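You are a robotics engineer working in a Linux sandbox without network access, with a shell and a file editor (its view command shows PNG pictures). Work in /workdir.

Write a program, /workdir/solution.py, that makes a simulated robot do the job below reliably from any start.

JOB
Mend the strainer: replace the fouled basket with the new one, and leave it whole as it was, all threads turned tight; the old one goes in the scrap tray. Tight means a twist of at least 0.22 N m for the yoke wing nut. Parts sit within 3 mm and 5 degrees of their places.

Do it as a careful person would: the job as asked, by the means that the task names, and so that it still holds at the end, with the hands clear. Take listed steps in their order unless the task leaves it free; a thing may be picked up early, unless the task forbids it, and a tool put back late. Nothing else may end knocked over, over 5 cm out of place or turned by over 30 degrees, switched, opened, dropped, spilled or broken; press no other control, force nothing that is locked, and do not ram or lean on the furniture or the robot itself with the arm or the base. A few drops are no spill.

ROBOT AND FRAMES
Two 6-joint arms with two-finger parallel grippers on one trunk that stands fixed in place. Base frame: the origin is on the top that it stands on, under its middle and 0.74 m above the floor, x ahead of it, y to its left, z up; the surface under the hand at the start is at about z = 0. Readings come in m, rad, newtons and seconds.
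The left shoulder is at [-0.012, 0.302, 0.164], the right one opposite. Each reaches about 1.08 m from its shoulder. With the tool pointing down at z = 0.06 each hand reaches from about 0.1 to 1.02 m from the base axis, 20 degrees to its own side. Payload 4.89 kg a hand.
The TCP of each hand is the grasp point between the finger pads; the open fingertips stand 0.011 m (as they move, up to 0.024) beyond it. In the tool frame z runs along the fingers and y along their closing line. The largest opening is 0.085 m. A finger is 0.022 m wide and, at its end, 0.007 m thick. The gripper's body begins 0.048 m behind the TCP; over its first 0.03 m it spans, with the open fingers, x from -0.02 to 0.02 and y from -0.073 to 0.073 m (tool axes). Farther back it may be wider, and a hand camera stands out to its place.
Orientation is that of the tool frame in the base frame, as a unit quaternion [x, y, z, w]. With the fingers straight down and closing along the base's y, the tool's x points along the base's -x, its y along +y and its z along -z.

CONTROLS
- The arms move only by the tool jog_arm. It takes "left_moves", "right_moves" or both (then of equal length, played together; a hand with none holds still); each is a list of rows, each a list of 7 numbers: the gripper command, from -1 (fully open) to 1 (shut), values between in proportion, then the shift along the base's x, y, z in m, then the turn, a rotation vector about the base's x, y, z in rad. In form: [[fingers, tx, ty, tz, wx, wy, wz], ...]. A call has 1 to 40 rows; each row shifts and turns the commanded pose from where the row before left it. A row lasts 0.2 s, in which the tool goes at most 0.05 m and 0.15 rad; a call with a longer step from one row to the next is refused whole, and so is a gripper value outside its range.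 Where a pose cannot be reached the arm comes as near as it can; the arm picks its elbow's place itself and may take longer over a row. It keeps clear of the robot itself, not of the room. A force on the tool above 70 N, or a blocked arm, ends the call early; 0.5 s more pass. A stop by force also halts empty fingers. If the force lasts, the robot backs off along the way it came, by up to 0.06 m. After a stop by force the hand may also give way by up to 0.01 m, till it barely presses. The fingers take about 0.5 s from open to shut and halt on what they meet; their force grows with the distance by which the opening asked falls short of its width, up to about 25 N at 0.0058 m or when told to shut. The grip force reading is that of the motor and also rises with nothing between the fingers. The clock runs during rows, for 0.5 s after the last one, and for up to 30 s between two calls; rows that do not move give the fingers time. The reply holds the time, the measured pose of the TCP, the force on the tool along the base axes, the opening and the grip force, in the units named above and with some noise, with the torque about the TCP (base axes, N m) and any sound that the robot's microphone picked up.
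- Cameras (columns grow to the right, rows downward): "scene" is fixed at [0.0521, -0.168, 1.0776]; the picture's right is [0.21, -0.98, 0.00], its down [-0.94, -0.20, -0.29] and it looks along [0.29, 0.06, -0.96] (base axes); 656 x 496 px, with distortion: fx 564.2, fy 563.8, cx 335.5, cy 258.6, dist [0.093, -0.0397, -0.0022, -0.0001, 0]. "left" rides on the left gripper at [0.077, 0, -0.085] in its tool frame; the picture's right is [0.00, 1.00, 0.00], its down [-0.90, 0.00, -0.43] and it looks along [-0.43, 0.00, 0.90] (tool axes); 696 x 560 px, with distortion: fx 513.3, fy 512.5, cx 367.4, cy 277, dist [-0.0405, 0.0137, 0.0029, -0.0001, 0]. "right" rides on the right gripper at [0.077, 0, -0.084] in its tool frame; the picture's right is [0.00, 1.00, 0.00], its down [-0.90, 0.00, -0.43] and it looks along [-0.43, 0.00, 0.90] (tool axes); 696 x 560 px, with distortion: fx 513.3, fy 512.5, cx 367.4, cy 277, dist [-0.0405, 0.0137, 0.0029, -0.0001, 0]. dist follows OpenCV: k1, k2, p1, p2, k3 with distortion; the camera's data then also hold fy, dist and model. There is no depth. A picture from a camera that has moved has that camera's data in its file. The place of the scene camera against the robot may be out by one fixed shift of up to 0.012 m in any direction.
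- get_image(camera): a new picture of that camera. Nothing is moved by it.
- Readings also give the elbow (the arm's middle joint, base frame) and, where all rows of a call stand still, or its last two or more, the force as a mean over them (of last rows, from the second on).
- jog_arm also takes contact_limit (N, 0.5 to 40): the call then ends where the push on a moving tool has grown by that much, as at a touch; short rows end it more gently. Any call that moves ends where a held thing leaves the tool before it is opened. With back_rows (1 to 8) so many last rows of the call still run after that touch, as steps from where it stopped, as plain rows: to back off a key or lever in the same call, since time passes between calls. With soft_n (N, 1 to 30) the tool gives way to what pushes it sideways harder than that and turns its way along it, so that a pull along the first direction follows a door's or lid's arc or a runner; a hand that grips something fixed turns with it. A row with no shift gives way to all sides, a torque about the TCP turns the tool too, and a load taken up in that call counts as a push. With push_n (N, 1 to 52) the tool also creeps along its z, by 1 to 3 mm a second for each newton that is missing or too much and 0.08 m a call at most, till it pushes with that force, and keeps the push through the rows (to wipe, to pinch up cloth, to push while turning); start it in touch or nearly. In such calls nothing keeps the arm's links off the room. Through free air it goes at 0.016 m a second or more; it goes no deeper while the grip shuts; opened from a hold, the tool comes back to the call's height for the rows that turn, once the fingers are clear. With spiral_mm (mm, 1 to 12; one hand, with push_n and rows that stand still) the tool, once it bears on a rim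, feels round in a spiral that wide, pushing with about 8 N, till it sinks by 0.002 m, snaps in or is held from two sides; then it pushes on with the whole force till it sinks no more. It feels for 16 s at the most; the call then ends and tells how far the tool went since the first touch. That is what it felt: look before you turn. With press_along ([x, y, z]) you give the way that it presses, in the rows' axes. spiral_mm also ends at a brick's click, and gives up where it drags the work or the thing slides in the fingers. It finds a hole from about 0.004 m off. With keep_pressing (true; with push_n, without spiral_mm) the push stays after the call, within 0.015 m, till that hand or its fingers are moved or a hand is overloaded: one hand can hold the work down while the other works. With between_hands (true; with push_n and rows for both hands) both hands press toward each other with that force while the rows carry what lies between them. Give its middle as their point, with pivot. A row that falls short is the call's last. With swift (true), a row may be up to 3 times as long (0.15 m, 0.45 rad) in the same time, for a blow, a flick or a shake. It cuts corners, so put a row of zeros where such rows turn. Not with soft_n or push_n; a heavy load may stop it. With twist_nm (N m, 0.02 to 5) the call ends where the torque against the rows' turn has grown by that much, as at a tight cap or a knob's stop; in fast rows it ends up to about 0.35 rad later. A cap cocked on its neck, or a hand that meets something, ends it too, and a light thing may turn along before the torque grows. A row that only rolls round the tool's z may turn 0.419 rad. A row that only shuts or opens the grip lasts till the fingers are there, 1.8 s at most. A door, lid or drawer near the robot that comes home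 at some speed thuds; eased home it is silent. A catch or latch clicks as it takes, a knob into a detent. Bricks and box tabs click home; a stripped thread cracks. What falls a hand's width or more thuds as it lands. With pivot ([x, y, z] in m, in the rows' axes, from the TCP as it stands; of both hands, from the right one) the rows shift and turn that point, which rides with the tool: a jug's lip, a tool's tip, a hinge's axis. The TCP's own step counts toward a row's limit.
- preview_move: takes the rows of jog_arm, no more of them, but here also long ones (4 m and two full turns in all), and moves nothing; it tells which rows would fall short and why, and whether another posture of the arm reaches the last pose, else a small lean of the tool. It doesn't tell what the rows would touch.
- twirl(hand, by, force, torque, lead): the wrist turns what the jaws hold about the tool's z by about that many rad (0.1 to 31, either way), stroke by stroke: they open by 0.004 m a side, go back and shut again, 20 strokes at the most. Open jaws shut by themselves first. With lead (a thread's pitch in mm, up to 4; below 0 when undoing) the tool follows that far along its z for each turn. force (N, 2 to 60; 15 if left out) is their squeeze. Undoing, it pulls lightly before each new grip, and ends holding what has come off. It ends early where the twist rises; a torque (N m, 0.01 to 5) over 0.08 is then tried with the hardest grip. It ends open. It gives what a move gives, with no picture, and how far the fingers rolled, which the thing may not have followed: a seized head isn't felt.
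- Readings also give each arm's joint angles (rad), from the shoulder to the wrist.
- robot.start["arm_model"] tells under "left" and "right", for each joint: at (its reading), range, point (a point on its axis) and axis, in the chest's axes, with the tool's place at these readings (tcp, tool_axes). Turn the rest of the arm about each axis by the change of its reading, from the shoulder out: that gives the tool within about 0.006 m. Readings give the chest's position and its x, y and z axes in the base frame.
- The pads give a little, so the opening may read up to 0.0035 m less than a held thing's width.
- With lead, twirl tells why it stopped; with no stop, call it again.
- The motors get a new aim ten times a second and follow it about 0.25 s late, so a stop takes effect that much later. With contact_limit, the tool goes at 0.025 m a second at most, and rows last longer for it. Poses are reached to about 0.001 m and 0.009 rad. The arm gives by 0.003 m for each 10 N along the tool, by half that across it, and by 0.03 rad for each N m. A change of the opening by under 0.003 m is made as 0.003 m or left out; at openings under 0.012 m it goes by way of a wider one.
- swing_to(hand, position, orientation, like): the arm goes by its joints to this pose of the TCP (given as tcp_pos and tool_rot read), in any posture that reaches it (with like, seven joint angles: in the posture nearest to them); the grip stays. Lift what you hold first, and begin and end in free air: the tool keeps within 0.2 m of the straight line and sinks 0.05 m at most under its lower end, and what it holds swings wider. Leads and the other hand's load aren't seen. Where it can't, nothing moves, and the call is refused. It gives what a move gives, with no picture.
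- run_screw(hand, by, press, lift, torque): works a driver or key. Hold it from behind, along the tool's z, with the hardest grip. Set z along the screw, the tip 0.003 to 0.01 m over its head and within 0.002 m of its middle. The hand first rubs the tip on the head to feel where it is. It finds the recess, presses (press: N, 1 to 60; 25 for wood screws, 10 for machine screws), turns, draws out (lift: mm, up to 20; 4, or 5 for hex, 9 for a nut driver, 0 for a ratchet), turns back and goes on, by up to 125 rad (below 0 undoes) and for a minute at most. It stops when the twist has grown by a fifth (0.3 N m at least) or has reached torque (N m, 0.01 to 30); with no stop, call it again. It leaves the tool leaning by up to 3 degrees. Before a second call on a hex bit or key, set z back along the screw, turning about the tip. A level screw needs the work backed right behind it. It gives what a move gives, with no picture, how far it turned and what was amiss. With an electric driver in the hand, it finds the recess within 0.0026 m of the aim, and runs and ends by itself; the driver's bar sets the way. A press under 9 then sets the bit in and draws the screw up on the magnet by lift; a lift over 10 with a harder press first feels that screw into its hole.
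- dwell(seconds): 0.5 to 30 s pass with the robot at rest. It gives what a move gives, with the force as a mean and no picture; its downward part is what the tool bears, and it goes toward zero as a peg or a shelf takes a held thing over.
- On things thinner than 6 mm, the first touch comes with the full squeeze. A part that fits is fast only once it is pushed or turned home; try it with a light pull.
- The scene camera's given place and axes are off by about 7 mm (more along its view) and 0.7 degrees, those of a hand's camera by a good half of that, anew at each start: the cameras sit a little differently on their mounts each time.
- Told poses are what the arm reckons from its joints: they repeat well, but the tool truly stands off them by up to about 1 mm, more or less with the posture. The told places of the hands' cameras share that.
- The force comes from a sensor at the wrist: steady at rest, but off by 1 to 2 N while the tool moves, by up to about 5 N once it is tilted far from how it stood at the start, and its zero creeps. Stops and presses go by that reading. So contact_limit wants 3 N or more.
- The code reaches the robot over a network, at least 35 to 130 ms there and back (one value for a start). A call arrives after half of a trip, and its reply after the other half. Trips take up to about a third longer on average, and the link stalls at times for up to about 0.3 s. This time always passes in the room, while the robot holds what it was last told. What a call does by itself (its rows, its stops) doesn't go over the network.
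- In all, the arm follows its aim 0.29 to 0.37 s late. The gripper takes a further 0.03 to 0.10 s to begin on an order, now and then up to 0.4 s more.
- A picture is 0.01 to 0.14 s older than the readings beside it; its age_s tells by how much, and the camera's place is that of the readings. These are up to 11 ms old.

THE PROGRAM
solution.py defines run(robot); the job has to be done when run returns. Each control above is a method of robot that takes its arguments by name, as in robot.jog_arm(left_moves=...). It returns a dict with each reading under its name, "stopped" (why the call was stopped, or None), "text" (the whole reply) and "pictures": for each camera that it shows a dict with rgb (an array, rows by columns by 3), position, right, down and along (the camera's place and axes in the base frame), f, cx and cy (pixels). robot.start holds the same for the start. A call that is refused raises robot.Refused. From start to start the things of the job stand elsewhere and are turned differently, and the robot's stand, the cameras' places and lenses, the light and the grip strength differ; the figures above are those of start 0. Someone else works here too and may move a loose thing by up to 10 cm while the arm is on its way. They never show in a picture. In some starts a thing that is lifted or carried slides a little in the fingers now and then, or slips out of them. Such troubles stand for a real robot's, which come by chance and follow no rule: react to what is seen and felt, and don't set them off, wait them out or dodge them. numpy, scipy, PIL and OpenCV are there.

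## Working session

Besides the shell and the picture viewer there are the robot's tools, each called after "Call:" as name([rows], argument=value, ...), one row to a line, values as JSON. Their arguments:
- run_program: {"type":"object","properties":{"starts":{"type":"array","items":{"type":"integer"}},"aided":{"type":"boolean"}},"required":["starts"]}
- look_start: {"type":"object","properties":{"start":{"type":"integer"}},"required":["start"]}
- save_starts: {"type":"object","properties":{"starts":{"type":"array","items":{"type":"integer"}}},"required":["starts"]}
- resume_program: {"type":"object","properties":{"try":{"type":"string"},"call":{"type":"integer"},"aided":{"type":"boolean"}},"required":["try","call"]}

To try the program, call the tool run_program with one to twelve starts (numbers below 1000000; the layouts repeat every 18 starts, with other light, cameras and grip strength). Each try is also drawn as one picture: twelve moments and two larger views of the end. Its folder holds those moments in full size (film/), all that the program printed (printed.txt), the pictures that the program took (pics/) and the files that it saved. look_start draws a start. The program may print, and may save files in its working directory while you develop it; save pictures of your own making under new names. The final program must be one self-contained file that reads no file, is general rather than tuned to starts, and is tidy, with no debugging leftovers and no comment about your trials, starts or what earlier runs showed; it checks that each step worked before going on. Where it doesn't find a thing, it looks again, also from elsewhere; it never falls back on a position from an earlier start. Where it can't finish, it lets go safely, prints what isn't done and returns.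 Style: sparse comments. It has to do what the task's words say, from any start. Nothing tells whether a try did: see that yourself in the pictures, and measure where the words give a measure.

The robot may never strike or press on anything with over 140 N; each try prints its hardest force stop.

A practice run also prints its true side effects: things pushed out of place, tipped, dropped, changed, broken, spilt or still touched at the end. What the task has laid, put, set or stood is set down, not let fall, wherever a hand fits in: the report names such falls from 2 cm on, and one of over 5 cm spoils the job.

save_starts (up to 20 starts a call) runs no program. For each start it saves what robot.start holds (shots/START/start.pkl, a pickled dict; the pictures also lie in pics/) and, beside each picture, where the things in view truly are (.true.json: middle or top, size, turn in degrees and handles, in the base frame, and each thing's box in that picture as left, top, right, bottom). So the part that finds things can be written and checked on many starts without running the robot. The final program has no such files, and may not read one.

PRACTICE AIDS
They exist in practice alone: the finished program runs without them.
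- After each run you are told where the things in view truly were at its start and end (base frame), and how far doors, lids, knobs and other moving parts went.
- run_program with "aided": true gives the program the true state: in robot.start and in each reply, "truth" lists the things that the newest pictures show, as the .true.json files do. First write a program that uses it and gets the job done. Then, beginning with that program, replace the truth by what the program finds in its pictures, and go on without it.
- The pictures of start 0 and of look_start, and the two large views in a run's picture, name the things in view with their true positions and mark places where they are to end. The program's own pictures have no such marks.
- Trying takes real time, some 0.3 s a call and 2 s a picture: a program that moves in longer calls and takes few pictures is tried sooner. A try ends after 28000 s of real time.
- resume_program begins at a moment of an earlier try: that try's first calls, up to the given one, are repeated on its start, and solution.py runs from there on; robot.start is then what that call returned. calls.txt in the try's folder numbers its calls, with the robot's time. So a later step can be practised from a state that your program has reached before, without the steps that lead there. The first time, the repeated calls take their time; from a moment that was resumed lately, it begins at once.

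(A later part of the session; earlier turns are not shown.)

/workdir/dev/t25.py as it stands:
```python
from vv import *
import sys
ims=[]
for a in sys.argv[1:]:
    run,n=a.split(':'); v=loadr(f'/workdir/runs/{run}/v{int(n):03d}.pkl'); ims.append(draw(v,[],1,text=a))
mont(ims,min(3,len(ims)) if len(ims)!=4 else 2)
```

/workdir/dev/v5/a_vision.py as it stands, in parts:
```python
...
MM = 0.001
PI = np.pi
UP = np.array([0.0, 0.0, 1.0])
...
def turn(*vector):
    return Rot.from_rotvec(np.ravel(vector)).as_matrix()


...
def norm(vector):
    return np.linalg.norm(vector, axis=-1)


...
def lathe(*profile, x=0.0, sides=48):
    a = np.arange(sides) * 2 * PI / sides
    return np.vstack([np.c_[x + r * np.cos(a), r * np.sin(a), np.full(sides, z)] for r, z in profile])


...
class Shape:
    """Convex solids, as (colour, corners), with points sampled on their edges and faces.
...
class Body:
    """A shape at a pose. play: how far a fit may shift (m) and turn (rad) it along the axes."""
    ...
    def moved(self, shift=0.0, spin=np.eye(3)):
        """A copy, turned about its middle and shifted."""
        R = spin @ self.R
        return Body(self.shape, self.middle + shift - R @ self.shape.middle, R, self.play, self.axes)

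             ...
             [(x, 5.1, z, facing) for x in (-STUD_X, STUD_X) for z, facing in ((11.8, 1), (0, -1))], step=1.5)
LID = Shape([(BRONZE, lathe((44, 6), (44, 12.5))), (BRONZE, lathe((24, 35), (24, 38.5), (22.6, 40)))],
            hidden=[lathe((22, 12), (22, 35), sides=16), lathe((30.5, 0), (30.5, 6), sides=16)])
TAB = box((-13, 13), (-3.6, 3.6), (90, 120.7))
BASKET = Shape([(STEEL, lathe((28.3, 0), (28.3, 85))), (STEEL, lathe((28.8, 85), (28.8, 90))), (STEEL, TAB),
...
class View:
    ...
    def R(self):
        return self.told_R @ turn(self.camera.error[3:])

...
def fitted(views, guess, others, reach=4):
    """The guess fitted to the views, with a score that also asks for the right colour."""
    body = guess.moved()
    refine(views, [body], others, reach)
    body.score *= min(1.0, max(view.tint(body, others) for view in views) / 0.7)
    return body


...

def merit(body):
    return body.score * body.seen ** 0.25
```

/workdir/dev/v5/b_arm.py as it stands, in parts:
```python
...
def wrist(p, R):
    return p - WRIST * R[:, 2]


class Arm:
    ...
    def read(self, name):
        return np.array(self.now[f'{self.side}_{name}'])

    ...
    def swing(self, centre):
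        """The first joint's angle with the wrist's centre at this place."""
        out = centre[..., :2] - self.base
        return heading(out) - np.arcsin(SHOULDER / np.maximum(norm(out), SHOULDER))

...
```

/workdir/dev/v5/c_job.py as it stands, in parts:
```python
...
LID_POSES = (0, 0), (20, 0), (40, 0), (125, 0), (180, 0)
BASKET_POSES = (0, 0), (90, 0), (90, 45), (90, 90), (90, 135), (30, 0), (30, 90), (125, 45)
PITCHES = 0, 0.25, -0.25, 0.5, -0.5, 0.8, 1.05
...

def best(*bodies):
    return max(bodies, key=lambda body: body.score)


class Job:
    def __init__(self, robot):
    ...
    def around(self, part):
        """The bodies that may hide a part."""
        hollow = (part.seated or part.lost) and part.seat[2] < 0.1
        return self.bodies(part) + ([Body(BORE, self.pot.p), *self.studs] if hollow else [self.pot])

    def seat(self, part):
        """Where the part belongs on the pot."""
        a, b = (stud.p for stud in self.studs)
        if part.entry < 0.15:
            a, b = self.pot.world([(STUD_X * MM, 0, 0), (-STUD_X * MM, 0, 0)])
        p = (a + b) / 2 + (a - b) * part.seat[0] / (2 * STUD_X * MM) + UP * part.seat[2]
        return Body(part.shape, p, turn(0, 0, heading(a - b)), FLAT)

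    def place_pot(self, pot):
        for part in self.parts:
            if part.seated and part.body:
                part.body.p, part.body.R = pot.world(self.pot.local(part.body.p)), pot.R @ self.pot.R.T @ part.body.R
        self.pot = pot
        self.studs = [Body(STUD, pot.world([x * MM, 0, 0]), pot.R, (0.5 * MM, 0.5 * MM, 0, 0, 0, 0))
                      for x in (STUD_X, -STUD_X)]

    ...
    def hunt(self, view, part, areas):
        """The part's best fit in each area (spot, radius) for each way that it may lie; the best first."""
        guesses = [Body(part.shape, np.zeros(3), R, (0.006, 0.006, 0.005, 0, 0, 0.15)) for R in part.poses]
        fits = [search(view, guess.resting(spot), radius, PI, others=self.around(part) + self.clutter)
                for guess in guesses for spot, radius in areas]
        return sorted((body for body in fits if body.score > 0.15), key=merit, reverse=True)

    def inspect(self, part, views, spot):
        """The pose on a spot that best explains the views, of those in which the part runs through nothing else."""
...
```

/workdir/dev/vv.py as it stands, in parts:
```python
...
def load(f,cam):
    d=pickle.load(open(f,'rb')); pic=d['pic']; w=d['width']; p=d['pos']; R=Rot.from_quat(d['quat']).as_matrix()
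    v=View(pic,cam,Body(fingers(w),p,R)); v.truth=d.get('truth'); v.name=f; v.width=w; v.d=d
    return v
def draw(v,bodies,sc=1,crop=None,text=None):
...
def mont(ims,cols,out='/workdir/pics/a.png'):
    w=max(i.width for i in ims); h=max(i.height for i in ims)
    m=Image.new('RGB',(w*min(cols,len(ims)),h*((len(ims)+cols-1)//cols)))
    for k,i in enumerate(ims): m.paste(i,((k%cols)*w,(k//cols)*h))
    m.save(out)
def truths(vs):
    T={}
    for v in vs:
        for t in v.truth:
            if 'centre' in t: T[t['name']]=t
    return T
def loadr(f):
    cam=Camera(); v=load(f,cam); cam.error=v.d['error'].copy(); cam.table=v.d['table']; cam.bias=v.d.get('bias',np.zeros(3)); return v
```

View /workdir/pics/a.png

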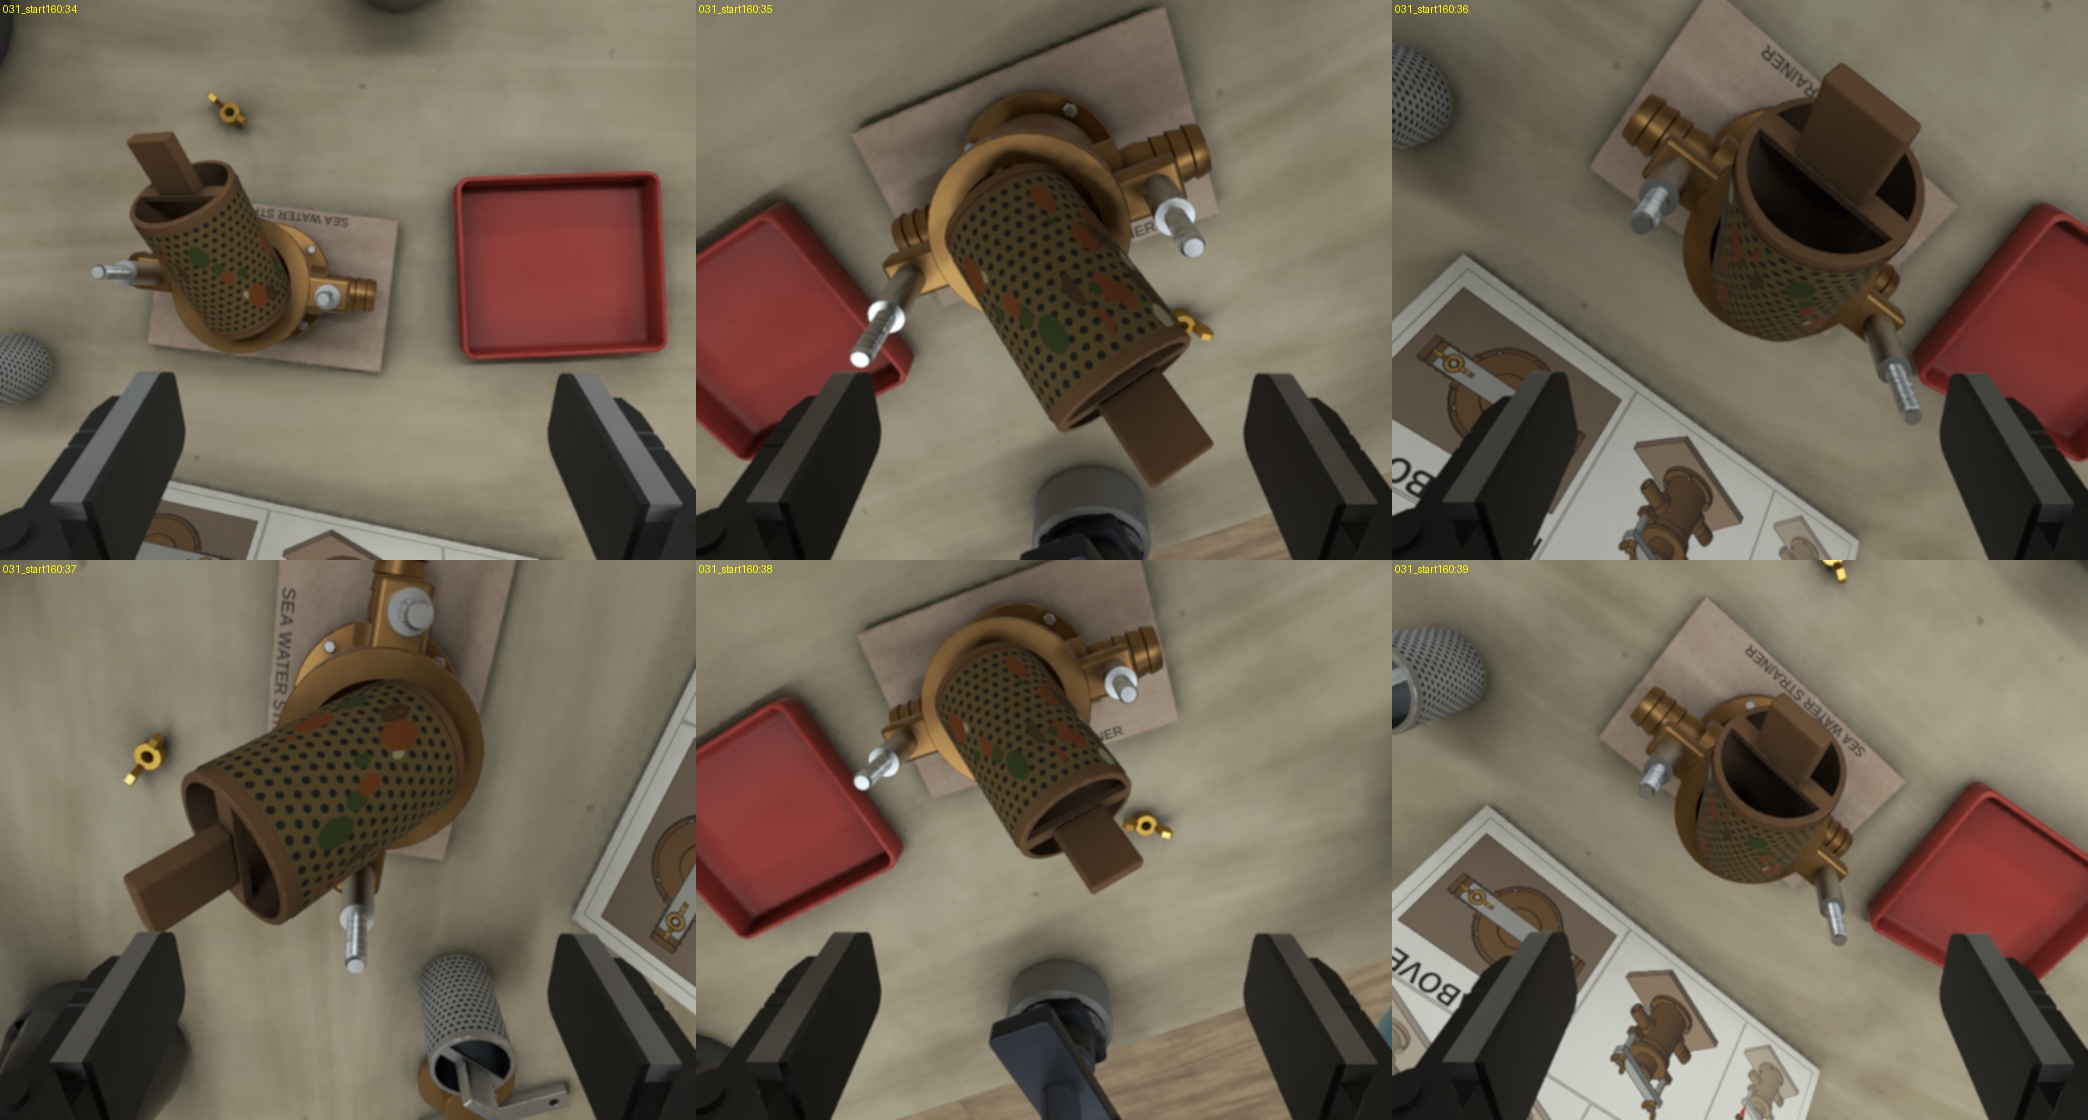

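```bash
cd /workdir/dev; cat > t40.py <<'E'
# offline inspect on logged views: t40.py RUN STATE PARTINDEX  view,view,view,view ...
from vv import *
import types, re
exec(''.join(open(f'/workdir/src/{n}.py').read() for n in ('b_arm','c_job')))
st=pickle.load(open('/workdir/shots/0/start.pkl','rb'))
np.set_printoptions(precision=0)
def job(f):
    s=pickle.load(open(f,'rb')); j=Job(types.SimpleNamespace(start=st)); dec=lambda o:o and Body(globals()[o[1]],*o[2:])
    j.pot=dec(s['pot']); j.tray=dec(s['tray']); j.bare=s['bare']; j.clutter=[Body(Shape(hidden=[c]),np.zeros(3)) for c in s['clutter']]
    j.place_pot(j.pot); j.wall=s['wall']
    for p,(b,se) in zip(j.parts,s['parts']): p.body,p.seated=dec(b),se
    j.arm.reaches=lambda p,R,b: norm(wrist(p,R)[:2]-j.arm.base)>0.2 and norm(wrist(p,R)[:2])>0.15 and j.arm.swing(wrist(p,R))<1.3
    return j
def views(run,ns): return [loadr(f'/workdir/runs/{run}/v{n:03d}.pkl') for n in ns]
def desc(b,T=None):
    s=f"mid{b.middle*1000} t{np.degrees(b.tilt):.0f} y{np.degrees(b.yaw):.0f} s{b.score:.2f} o{b.outline:.2f} seen{b.seen:.0f}"
    if T: s+=f" err{(b.middle-T['centre'])*1000} T t{T['tilt']} y{T['yaw']}"
    return s
def polish(views, body, others):
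    body = Body(body.shape, body.p, body.R, (0.008, 0.008, 0.008, 0.3, 0.3, 0.3))
    for _ in range(5):
        tries=[fitted(views, body.moved(spin=turn(axis*a)), others, 10) for axis in body.R.T*[[.3],[.3],[.7]] for a in (-1,1)]
        b=best(*tries)
        print('      ',[round(float(t.score),2) for t in tries])
        if b.score<1.03*body.score: break
        body=b
    return body
if __name__=='__main__':
    run,state,k=sys.argv[1:4]; j=job(f'/workdir/runs/{run}/state{state}.pk'); part=j.parts[int(k)]; part.lost=True; part.seated=False
    key={'wing nut':'yoke wing nut','yoke':'clamp yoke','lid':'strainer lid'}.get(part.name,part.name)
    for a in sys.argv[4:]:
        ns,spot=a.split('@'); vs=views(run,map(int,ns.split(','))); T=truths(vs).get(key); spot=np.array(eval(spot))*MM
        t0=time.time(); b=j.inspect(part,vs,spot); print(a,'inspect',desc(b,T),f'{time.time()-t0:.0f}s',flush=True)
        if b.score:
            t0=time.time(); b=polish(vs,b,j.around(part)); print('   polish',desc(b,T),f'{time.time()-t0:.0f}s',flush=True)
E
(timeout 500 python3 t40.py 031_start160 06 4 34,38,39,40@256,-123,124 34,41,42,43@250,-120,130 > o0 2>&1 &) ; timeout 500 python3 t40.py 031_start161 06 4 48,49,50,51@360,137,0 52,56,57,58@357,108,0 > o1 2>&1; sleep 20; cat o0 o1
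```

```text
34,38,39,40@256,-123,124 inspect mid[ 247. -108.  133.] t92 y-92 s0.17 o0.17 seen4356 err[-14.  10. -31.] T t47 y-94.0 20s
       [0.12, 0.07, 0.11, 0.12, 0.15, 0.14]
       [0.09, 0.08, 0.08, 0.08, 0.16, 0.16]
       [0.1, 0.09, 0.11, 0.09, 0.15, 0.14]
   polish mid[ 248. -108.  135.] t95 y-85 s0.16 o0.16 seen4710 err[-13.  10. -29.] T t47 y-94.0 3s
34,41,42,43@250,-120,130 inspect mid[ 276. -119.  161.] t92 y-4 s0.14 o0.14 seen5265 err[15. -1. -3.] T t47 y-94.0 21s
       [0.09, 0.1, 0.1, 0.09, 0.13, 0.13]
       [0.09, 0.13, 0.12, 0.09, 0.13, 0.12]
   polish mid[ 276. -120.  162.] t94 y-6 s0.13 o0.13 seen5347 err[15. -2. -2.] T t47 y-94.0 2s
48,49,50,51@360,137,0 inspect mid[360. 136.  39.] t121 y171 s0.26 o0.26 seen3593 err[ 1. -2. -1.] T t109 y17.0 14s
       [0.29, 0.2, 0.16, 0.19, 0.24, 0.26]
       [0.18, 0.24, 0.14, 0.21, 0.31, 0.3]
       [0.27, 0.21, 0.18, 0.22, 0.31, 0.29]
   polish mid[360. 137.  38.] t109 y-162 s0.31 o0.31 seen3551 err[ 1. -1. -2.] T t109 y17.0 2s
52,56,57,58@357,108,0 inspect mid[359. 137.  36.] t120 y147 s0.29 o0.29 seen3247 err[ 0. -1. -4.] T t109 y17.0 13s
       [0.2, 0.21, 0.17, 0.3, 0.27, 0.27]
       [0.15, 0.23, 0.18, 0.23, 0.31, 0.3]
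   polish mid[360. 136.  38.] t111 y165 s0.30 o0.30 seen3300 err[ 1. -2. -2.] T t109 y17.0 2s
```

```bash
cd /workdir/dev; cat > t41.py <<'E'
from t40 import *
run='031_start160'; j=job(f'/workdir/runs/{run}/state06.pk'); part=j.parts[4]; part.lost=True; part.seated=False
vs=views(run,[34,38,39,40]); T=truths(vs)['fouled basket']
part.poses=[Rot.from_euler('XZ', pose, degrees=True).as_matrix() for pose in ((0,0),(30,0),(30,90),(55,0),(55,90),(90,0),(90,90),(120,45))]
areas = [(j.seat(part).p, 0.005), *((j.pot.p + UP * z, 0.11) for z in (0.012, 0.125, 0.17))]
t0=time.time()
for h in j.hunt(vs[0],part,[(vs[0].p*[1,1,0],0.3),*areas])[:8]: print('hunt',desc(h,T))
print(time.time()-t0)
for spot in ([256,-123,124],[287,-121,0],[260,-120,100]):
    t0=time.time(); b=j.inspect(part,vs,np.array(spot)*MM); print('inspect',desc(b,T),f'{time.time()-t0:.0f}s',flush=True)
    if b.score: b=polish(vs,b,j.around(part)); print('   polish',desc(b,T),flush=True)
    if b.score>.2: mont([draw(v,[b]) for v in vs],2)
E
timeout 550 python3 t41.py
```

```text
hunt mid[ 284. -122.   23.] t90 y-155 s0.32 o0.32 seen461 err[  23.   -4. -141.] T t47 y-94.0
hunt mid[ 299. -104.   39.] t90 y176 s0.37 o0.37 seen232 err[  38.   14. -125.] T t47 y-94.0
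hunt mid[ 297. -103.   52.] t90 y175 s0.36 o0.36 seen230 err[  36.   15. -112.] T t47 y-94.0
hunt mid[ 268. -111.  173.] t55 y-65 s0.22 o0.22 seen1504 err[7. 7. 9.] T t47 y-94.0
hunt mid[ 262. -116.  166.] t120 y-85 s0.23 o0.23 seen1026 err[1. 2. 2.] T t47 y-94.0
hunt mid[ 258. -123.  156.] t90 y-9 s0.23 o0.23 seen1022 err[-3. -5. -8.] T t47 y-94.0
hunt mid[293. -91. 183.] t0 y119 s0.21 o0.21 seen1432 err[32. 27. 19.] T t47 y-94.0
hunt mid[ 257. -121.  155.] t90 y-59 s0.21 o0.21 seen1032 err[-4. -3. -9.] T t47 y-94.0
118.56683039665222
inspect mid[ 263. -117.  161.] t48 y-74 s0.31 o0.31 seen6337 err[ 2.  1. -3.] T t47 y-94.0 20s
       [0.16, 0.21, 0.14, 0.11, 0.36, 0.28]
       [0.15, 0.21, 0.13, 0.15, 0.29, 0.32]
   polish mid[ 263. -117.  161.] t48 y-94 s0.36 o0.36 seen6325 err[ 2.  1. -3.] T t47 y-94.0
inspect mid[ 290. -101.   92.] t0 y112 s0.15 o0.15 seen4009 err[ 29.  17. -72.] T t47 y-94.0 9s
       [0.12, 0.11, 0.13, 0.11, 0.12, 0.13]
       [0.13, 0.09, 0.11, 0.15, 0.13, 0.13]
       [0.12, 0.11, 0.13, 0.11, 0.13, 0.12]
   polish mid[ 291. -101.   91.] t1 y112 s0.15 o0.15 seen4056 err[ 30.  17. -73.] T t47 y-94.0
inspect mid[ 264. -118.  164.] t53 y-82 s0.26 o0.26 seen6296 err[ 3.  0. -0.] T t47 y-94.0 16s
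       [0.23, 0.15, 0.13, 0.14, 0.32, 0.27]
       [0.15, 0.16, 0.13, 0.16, 0.28, 0.32]
   polish mid[ 263. -118.  162.] t48 y-95 s0.32 o0.32 seen6338 err[ 2.  0. -2.] T t47 y-94.0
```

```bash
cd /workdir/dev; ls -d ../runs/026* ../runs/029* ../runs/030*; python3 t25.py 031_start158:34 031_start158:35 031_start158:50 031_start158:51 031_start147:41 031_start147:40; sed -n 200,206p ../runs/031_start158/log.txt | cut -c1-200
```

```text
../runs/026_start93
../runs/029_start127
../runs/030_start127
[ 351.2 c142]   place [ 420. -440.    0.] y-27.2 t0.0 s0.00/0 room 0.121891476 lean 0 least -3.14
   143 t354.0 n7 g-0.4 d[  70.9 -122.4   76.5] w[  0.   -0.  -28.1]  -> p[ 259.1 -164.4  251.7] F[-0.4 -0.2 -0.1] M-0.01 w60.5 j 0.48 -0.13  ['heard: thud']
[ 354.0 c143] DROP lid [ 259.1 -164.4  251.7] from pot 0.14073866547915057
   144 t356.5 n8 g-1.0 d[0. 0. 0.] w[0. 0. 0.]  -> p[ 259.3 -164.5  251.6] F[-0.4  0.2 -0.1] M0.00 w85.1 j 0.48 -0.13  
[ 356.5 c144] >> recover
   145 t357.5 n1 g-1.0 d[0. 0. 0.] w[0. 0. 0.]  -> p[ 259.3 -164.5  251.6] F[-0.4  0.1 -0.1] M0.00 w85.1 j 0.48 -0.13  
[ 357.5 c145] >> find lid
```

View /workdir/pics/a.png

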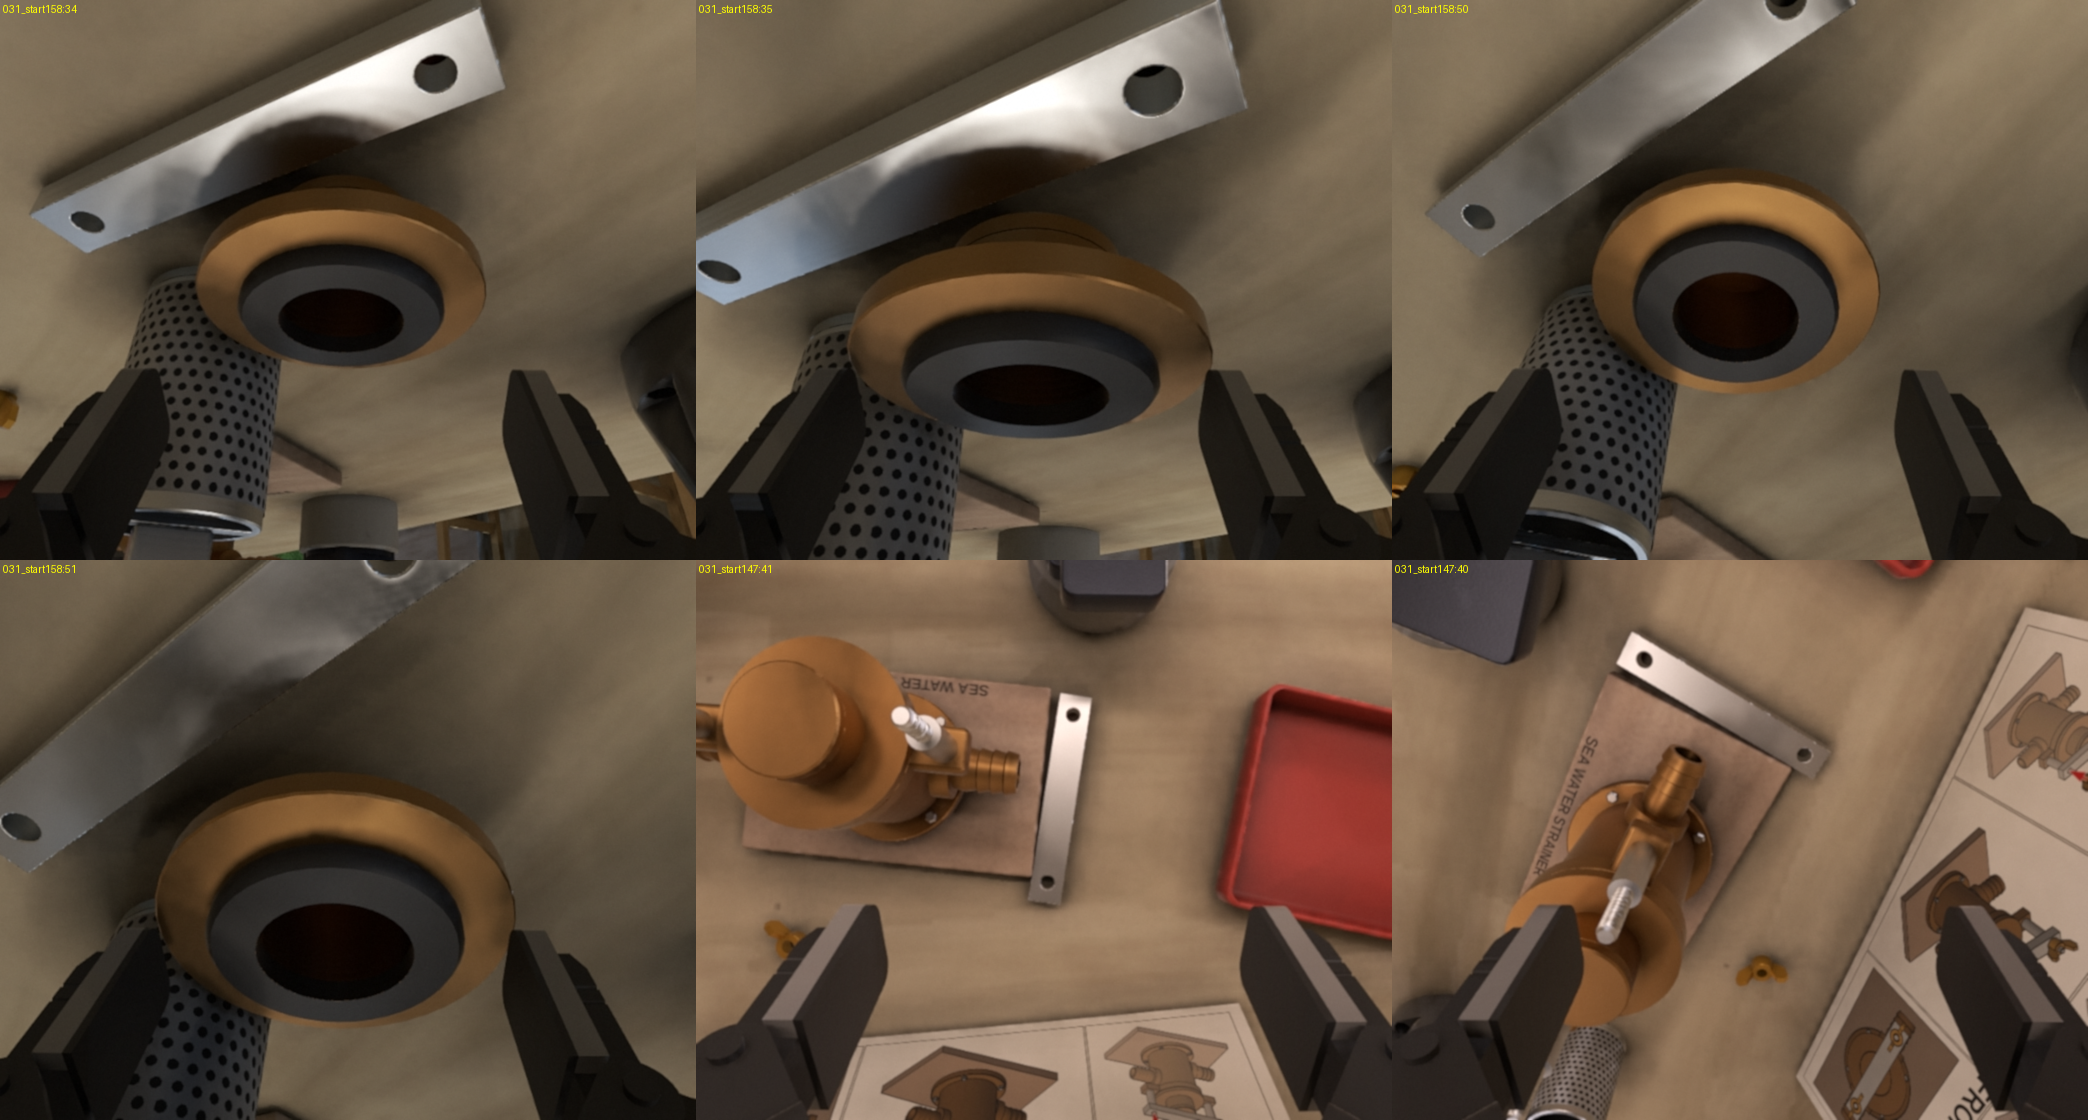

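```bash
cd /workdir/dev; cat sub.py; cat > /tmp/e.py <<'E'
from sub import sub
V='/workdir/src/a_vision.py'; A='/workdir/src/b_arm.py'; J='/workdir/src/c_job.py'
def rep(f,a,b):
    s=open(f).read(); assert s.count(a)==1,(s.count(a),a); open(f,'w').write(s.replace(a,b))
rep(V,"""lathe((24, 35), (24, 38.5), (22.6, 40)))],
            hidden=[lathe((22, 12), (22, 35), sides=16), lathe((30.5, 0), (30.5, 6), sides=16)])""",
"""lathe((24, 35), (24, 38.5), (22.6, 40)))],
            [(0, radius, 0, -1) for radius in (18.8, 30.5)],
            [lathe((22, 12), (22, 35), sides=16), lathe((30.5, 0), (30.5, 6), sides=16)])""")
rep(V,'''def merit(body):''','''def polish(views, body, others):
    """Improves a fit by trying tilts and rolls that are too large for it to find by itself."""
    for _ in range(4):
        free = Body(body.shape, body.p, body.R, (0.008, 0.008, 0.008, 0.3, 0.3, 0.3))
        spins = body.R.T * [[0.3], [0.3], [0.7]]
        other = best(*(fitted(views, free.moved(spin=turn(spin)), others, 10) for spin in (*spins, *-spins)))
        if other.score < 1.05 * body.score:
            break
        body = other
    return body


def best(*bodies):
    return max(bodies, key=lambda body: body.score)


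def merit(body):''')
rep(J,'''def best(*bodies):
    return max(bodies, key=lambda body: body.score)


''','')
rep(J,"BASKET_POSES = (0, 0), (90, 0), (90, 45), (90, 90), (90, 135), (30, 0), (30, 90), (125, 45)",
"BASKET_POSES = (0, 0), (30, 0), (30, 90), (55, 0), (55, 90), (90, 0), (90, 60), (90, 120), (120, 45)")
E
PYTHONPATH=. python3 /tmp/e.py; cat > t42.py <<'E'
from t40 import *
import t40
run='031_start158'; j=job(f'/workdir/runs/{run}/state05.pk'); part=j.lid; part.lost=True; part.seated=False
vs=views(run,[34,35]); 
b=Body(LID,[.2725,-.35,.04],turn(PI,0,0),(.004,.004,.002,0,0,0)); b=fitted(vs,b,[]); print(desc(b))
ims=[draw(v,[b],2,(400,260)) for v in vs]
vs=views(run,[50,51]); 
b=Body(LID,[.263,-.3386,.04],turn(PI,0,0),(.004,.004,.002,0,0,0)); b=fitted(vs,b,[]); print(desc(b))
mont(ims+[draw(v,[b],2,(400,260)) for v in vs],2)
run='031_start155'; j=job(f'/workdir/runs/{run}/state05.pk'); part=j.lid; part.lost=True; part.seated=False
for ns in ([36,37,38,39],[44,45,46,47]):
  vs=views(run,ns)
  for z in (.0976,.119): print(desc(j.inspect(part,vs,np.array([.204,-.166,z]))))
E
python3 t42.py
```

```text
def sub(f,a,b):
    f='/workdir/src/'+f+'.py'
    s=open(f).read(); assert s.count(a)==1,(s.count(a),a); open(f,'w').write(s.replace(a,b))
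mid[ 272. -349.   20.] t180 y0 s0.46 o0.46 seen4658
mid[ 263. -338.   19.] t180 y0 s0.56 o0.56 seen4484
mid[ 204. -166.  139.] t0 y-122 s0.59 o0.59 seen5177
mid[ 204. -166.  139.] t0 y-180 s0.59 o0.59 seen5144
mid[ 204. -167.  139.] t0 y-17 s0.61 o0.61 seen5094
mid[ 204. -167.  139.] t0 y88 s0.62 o0.62 seen5083
```

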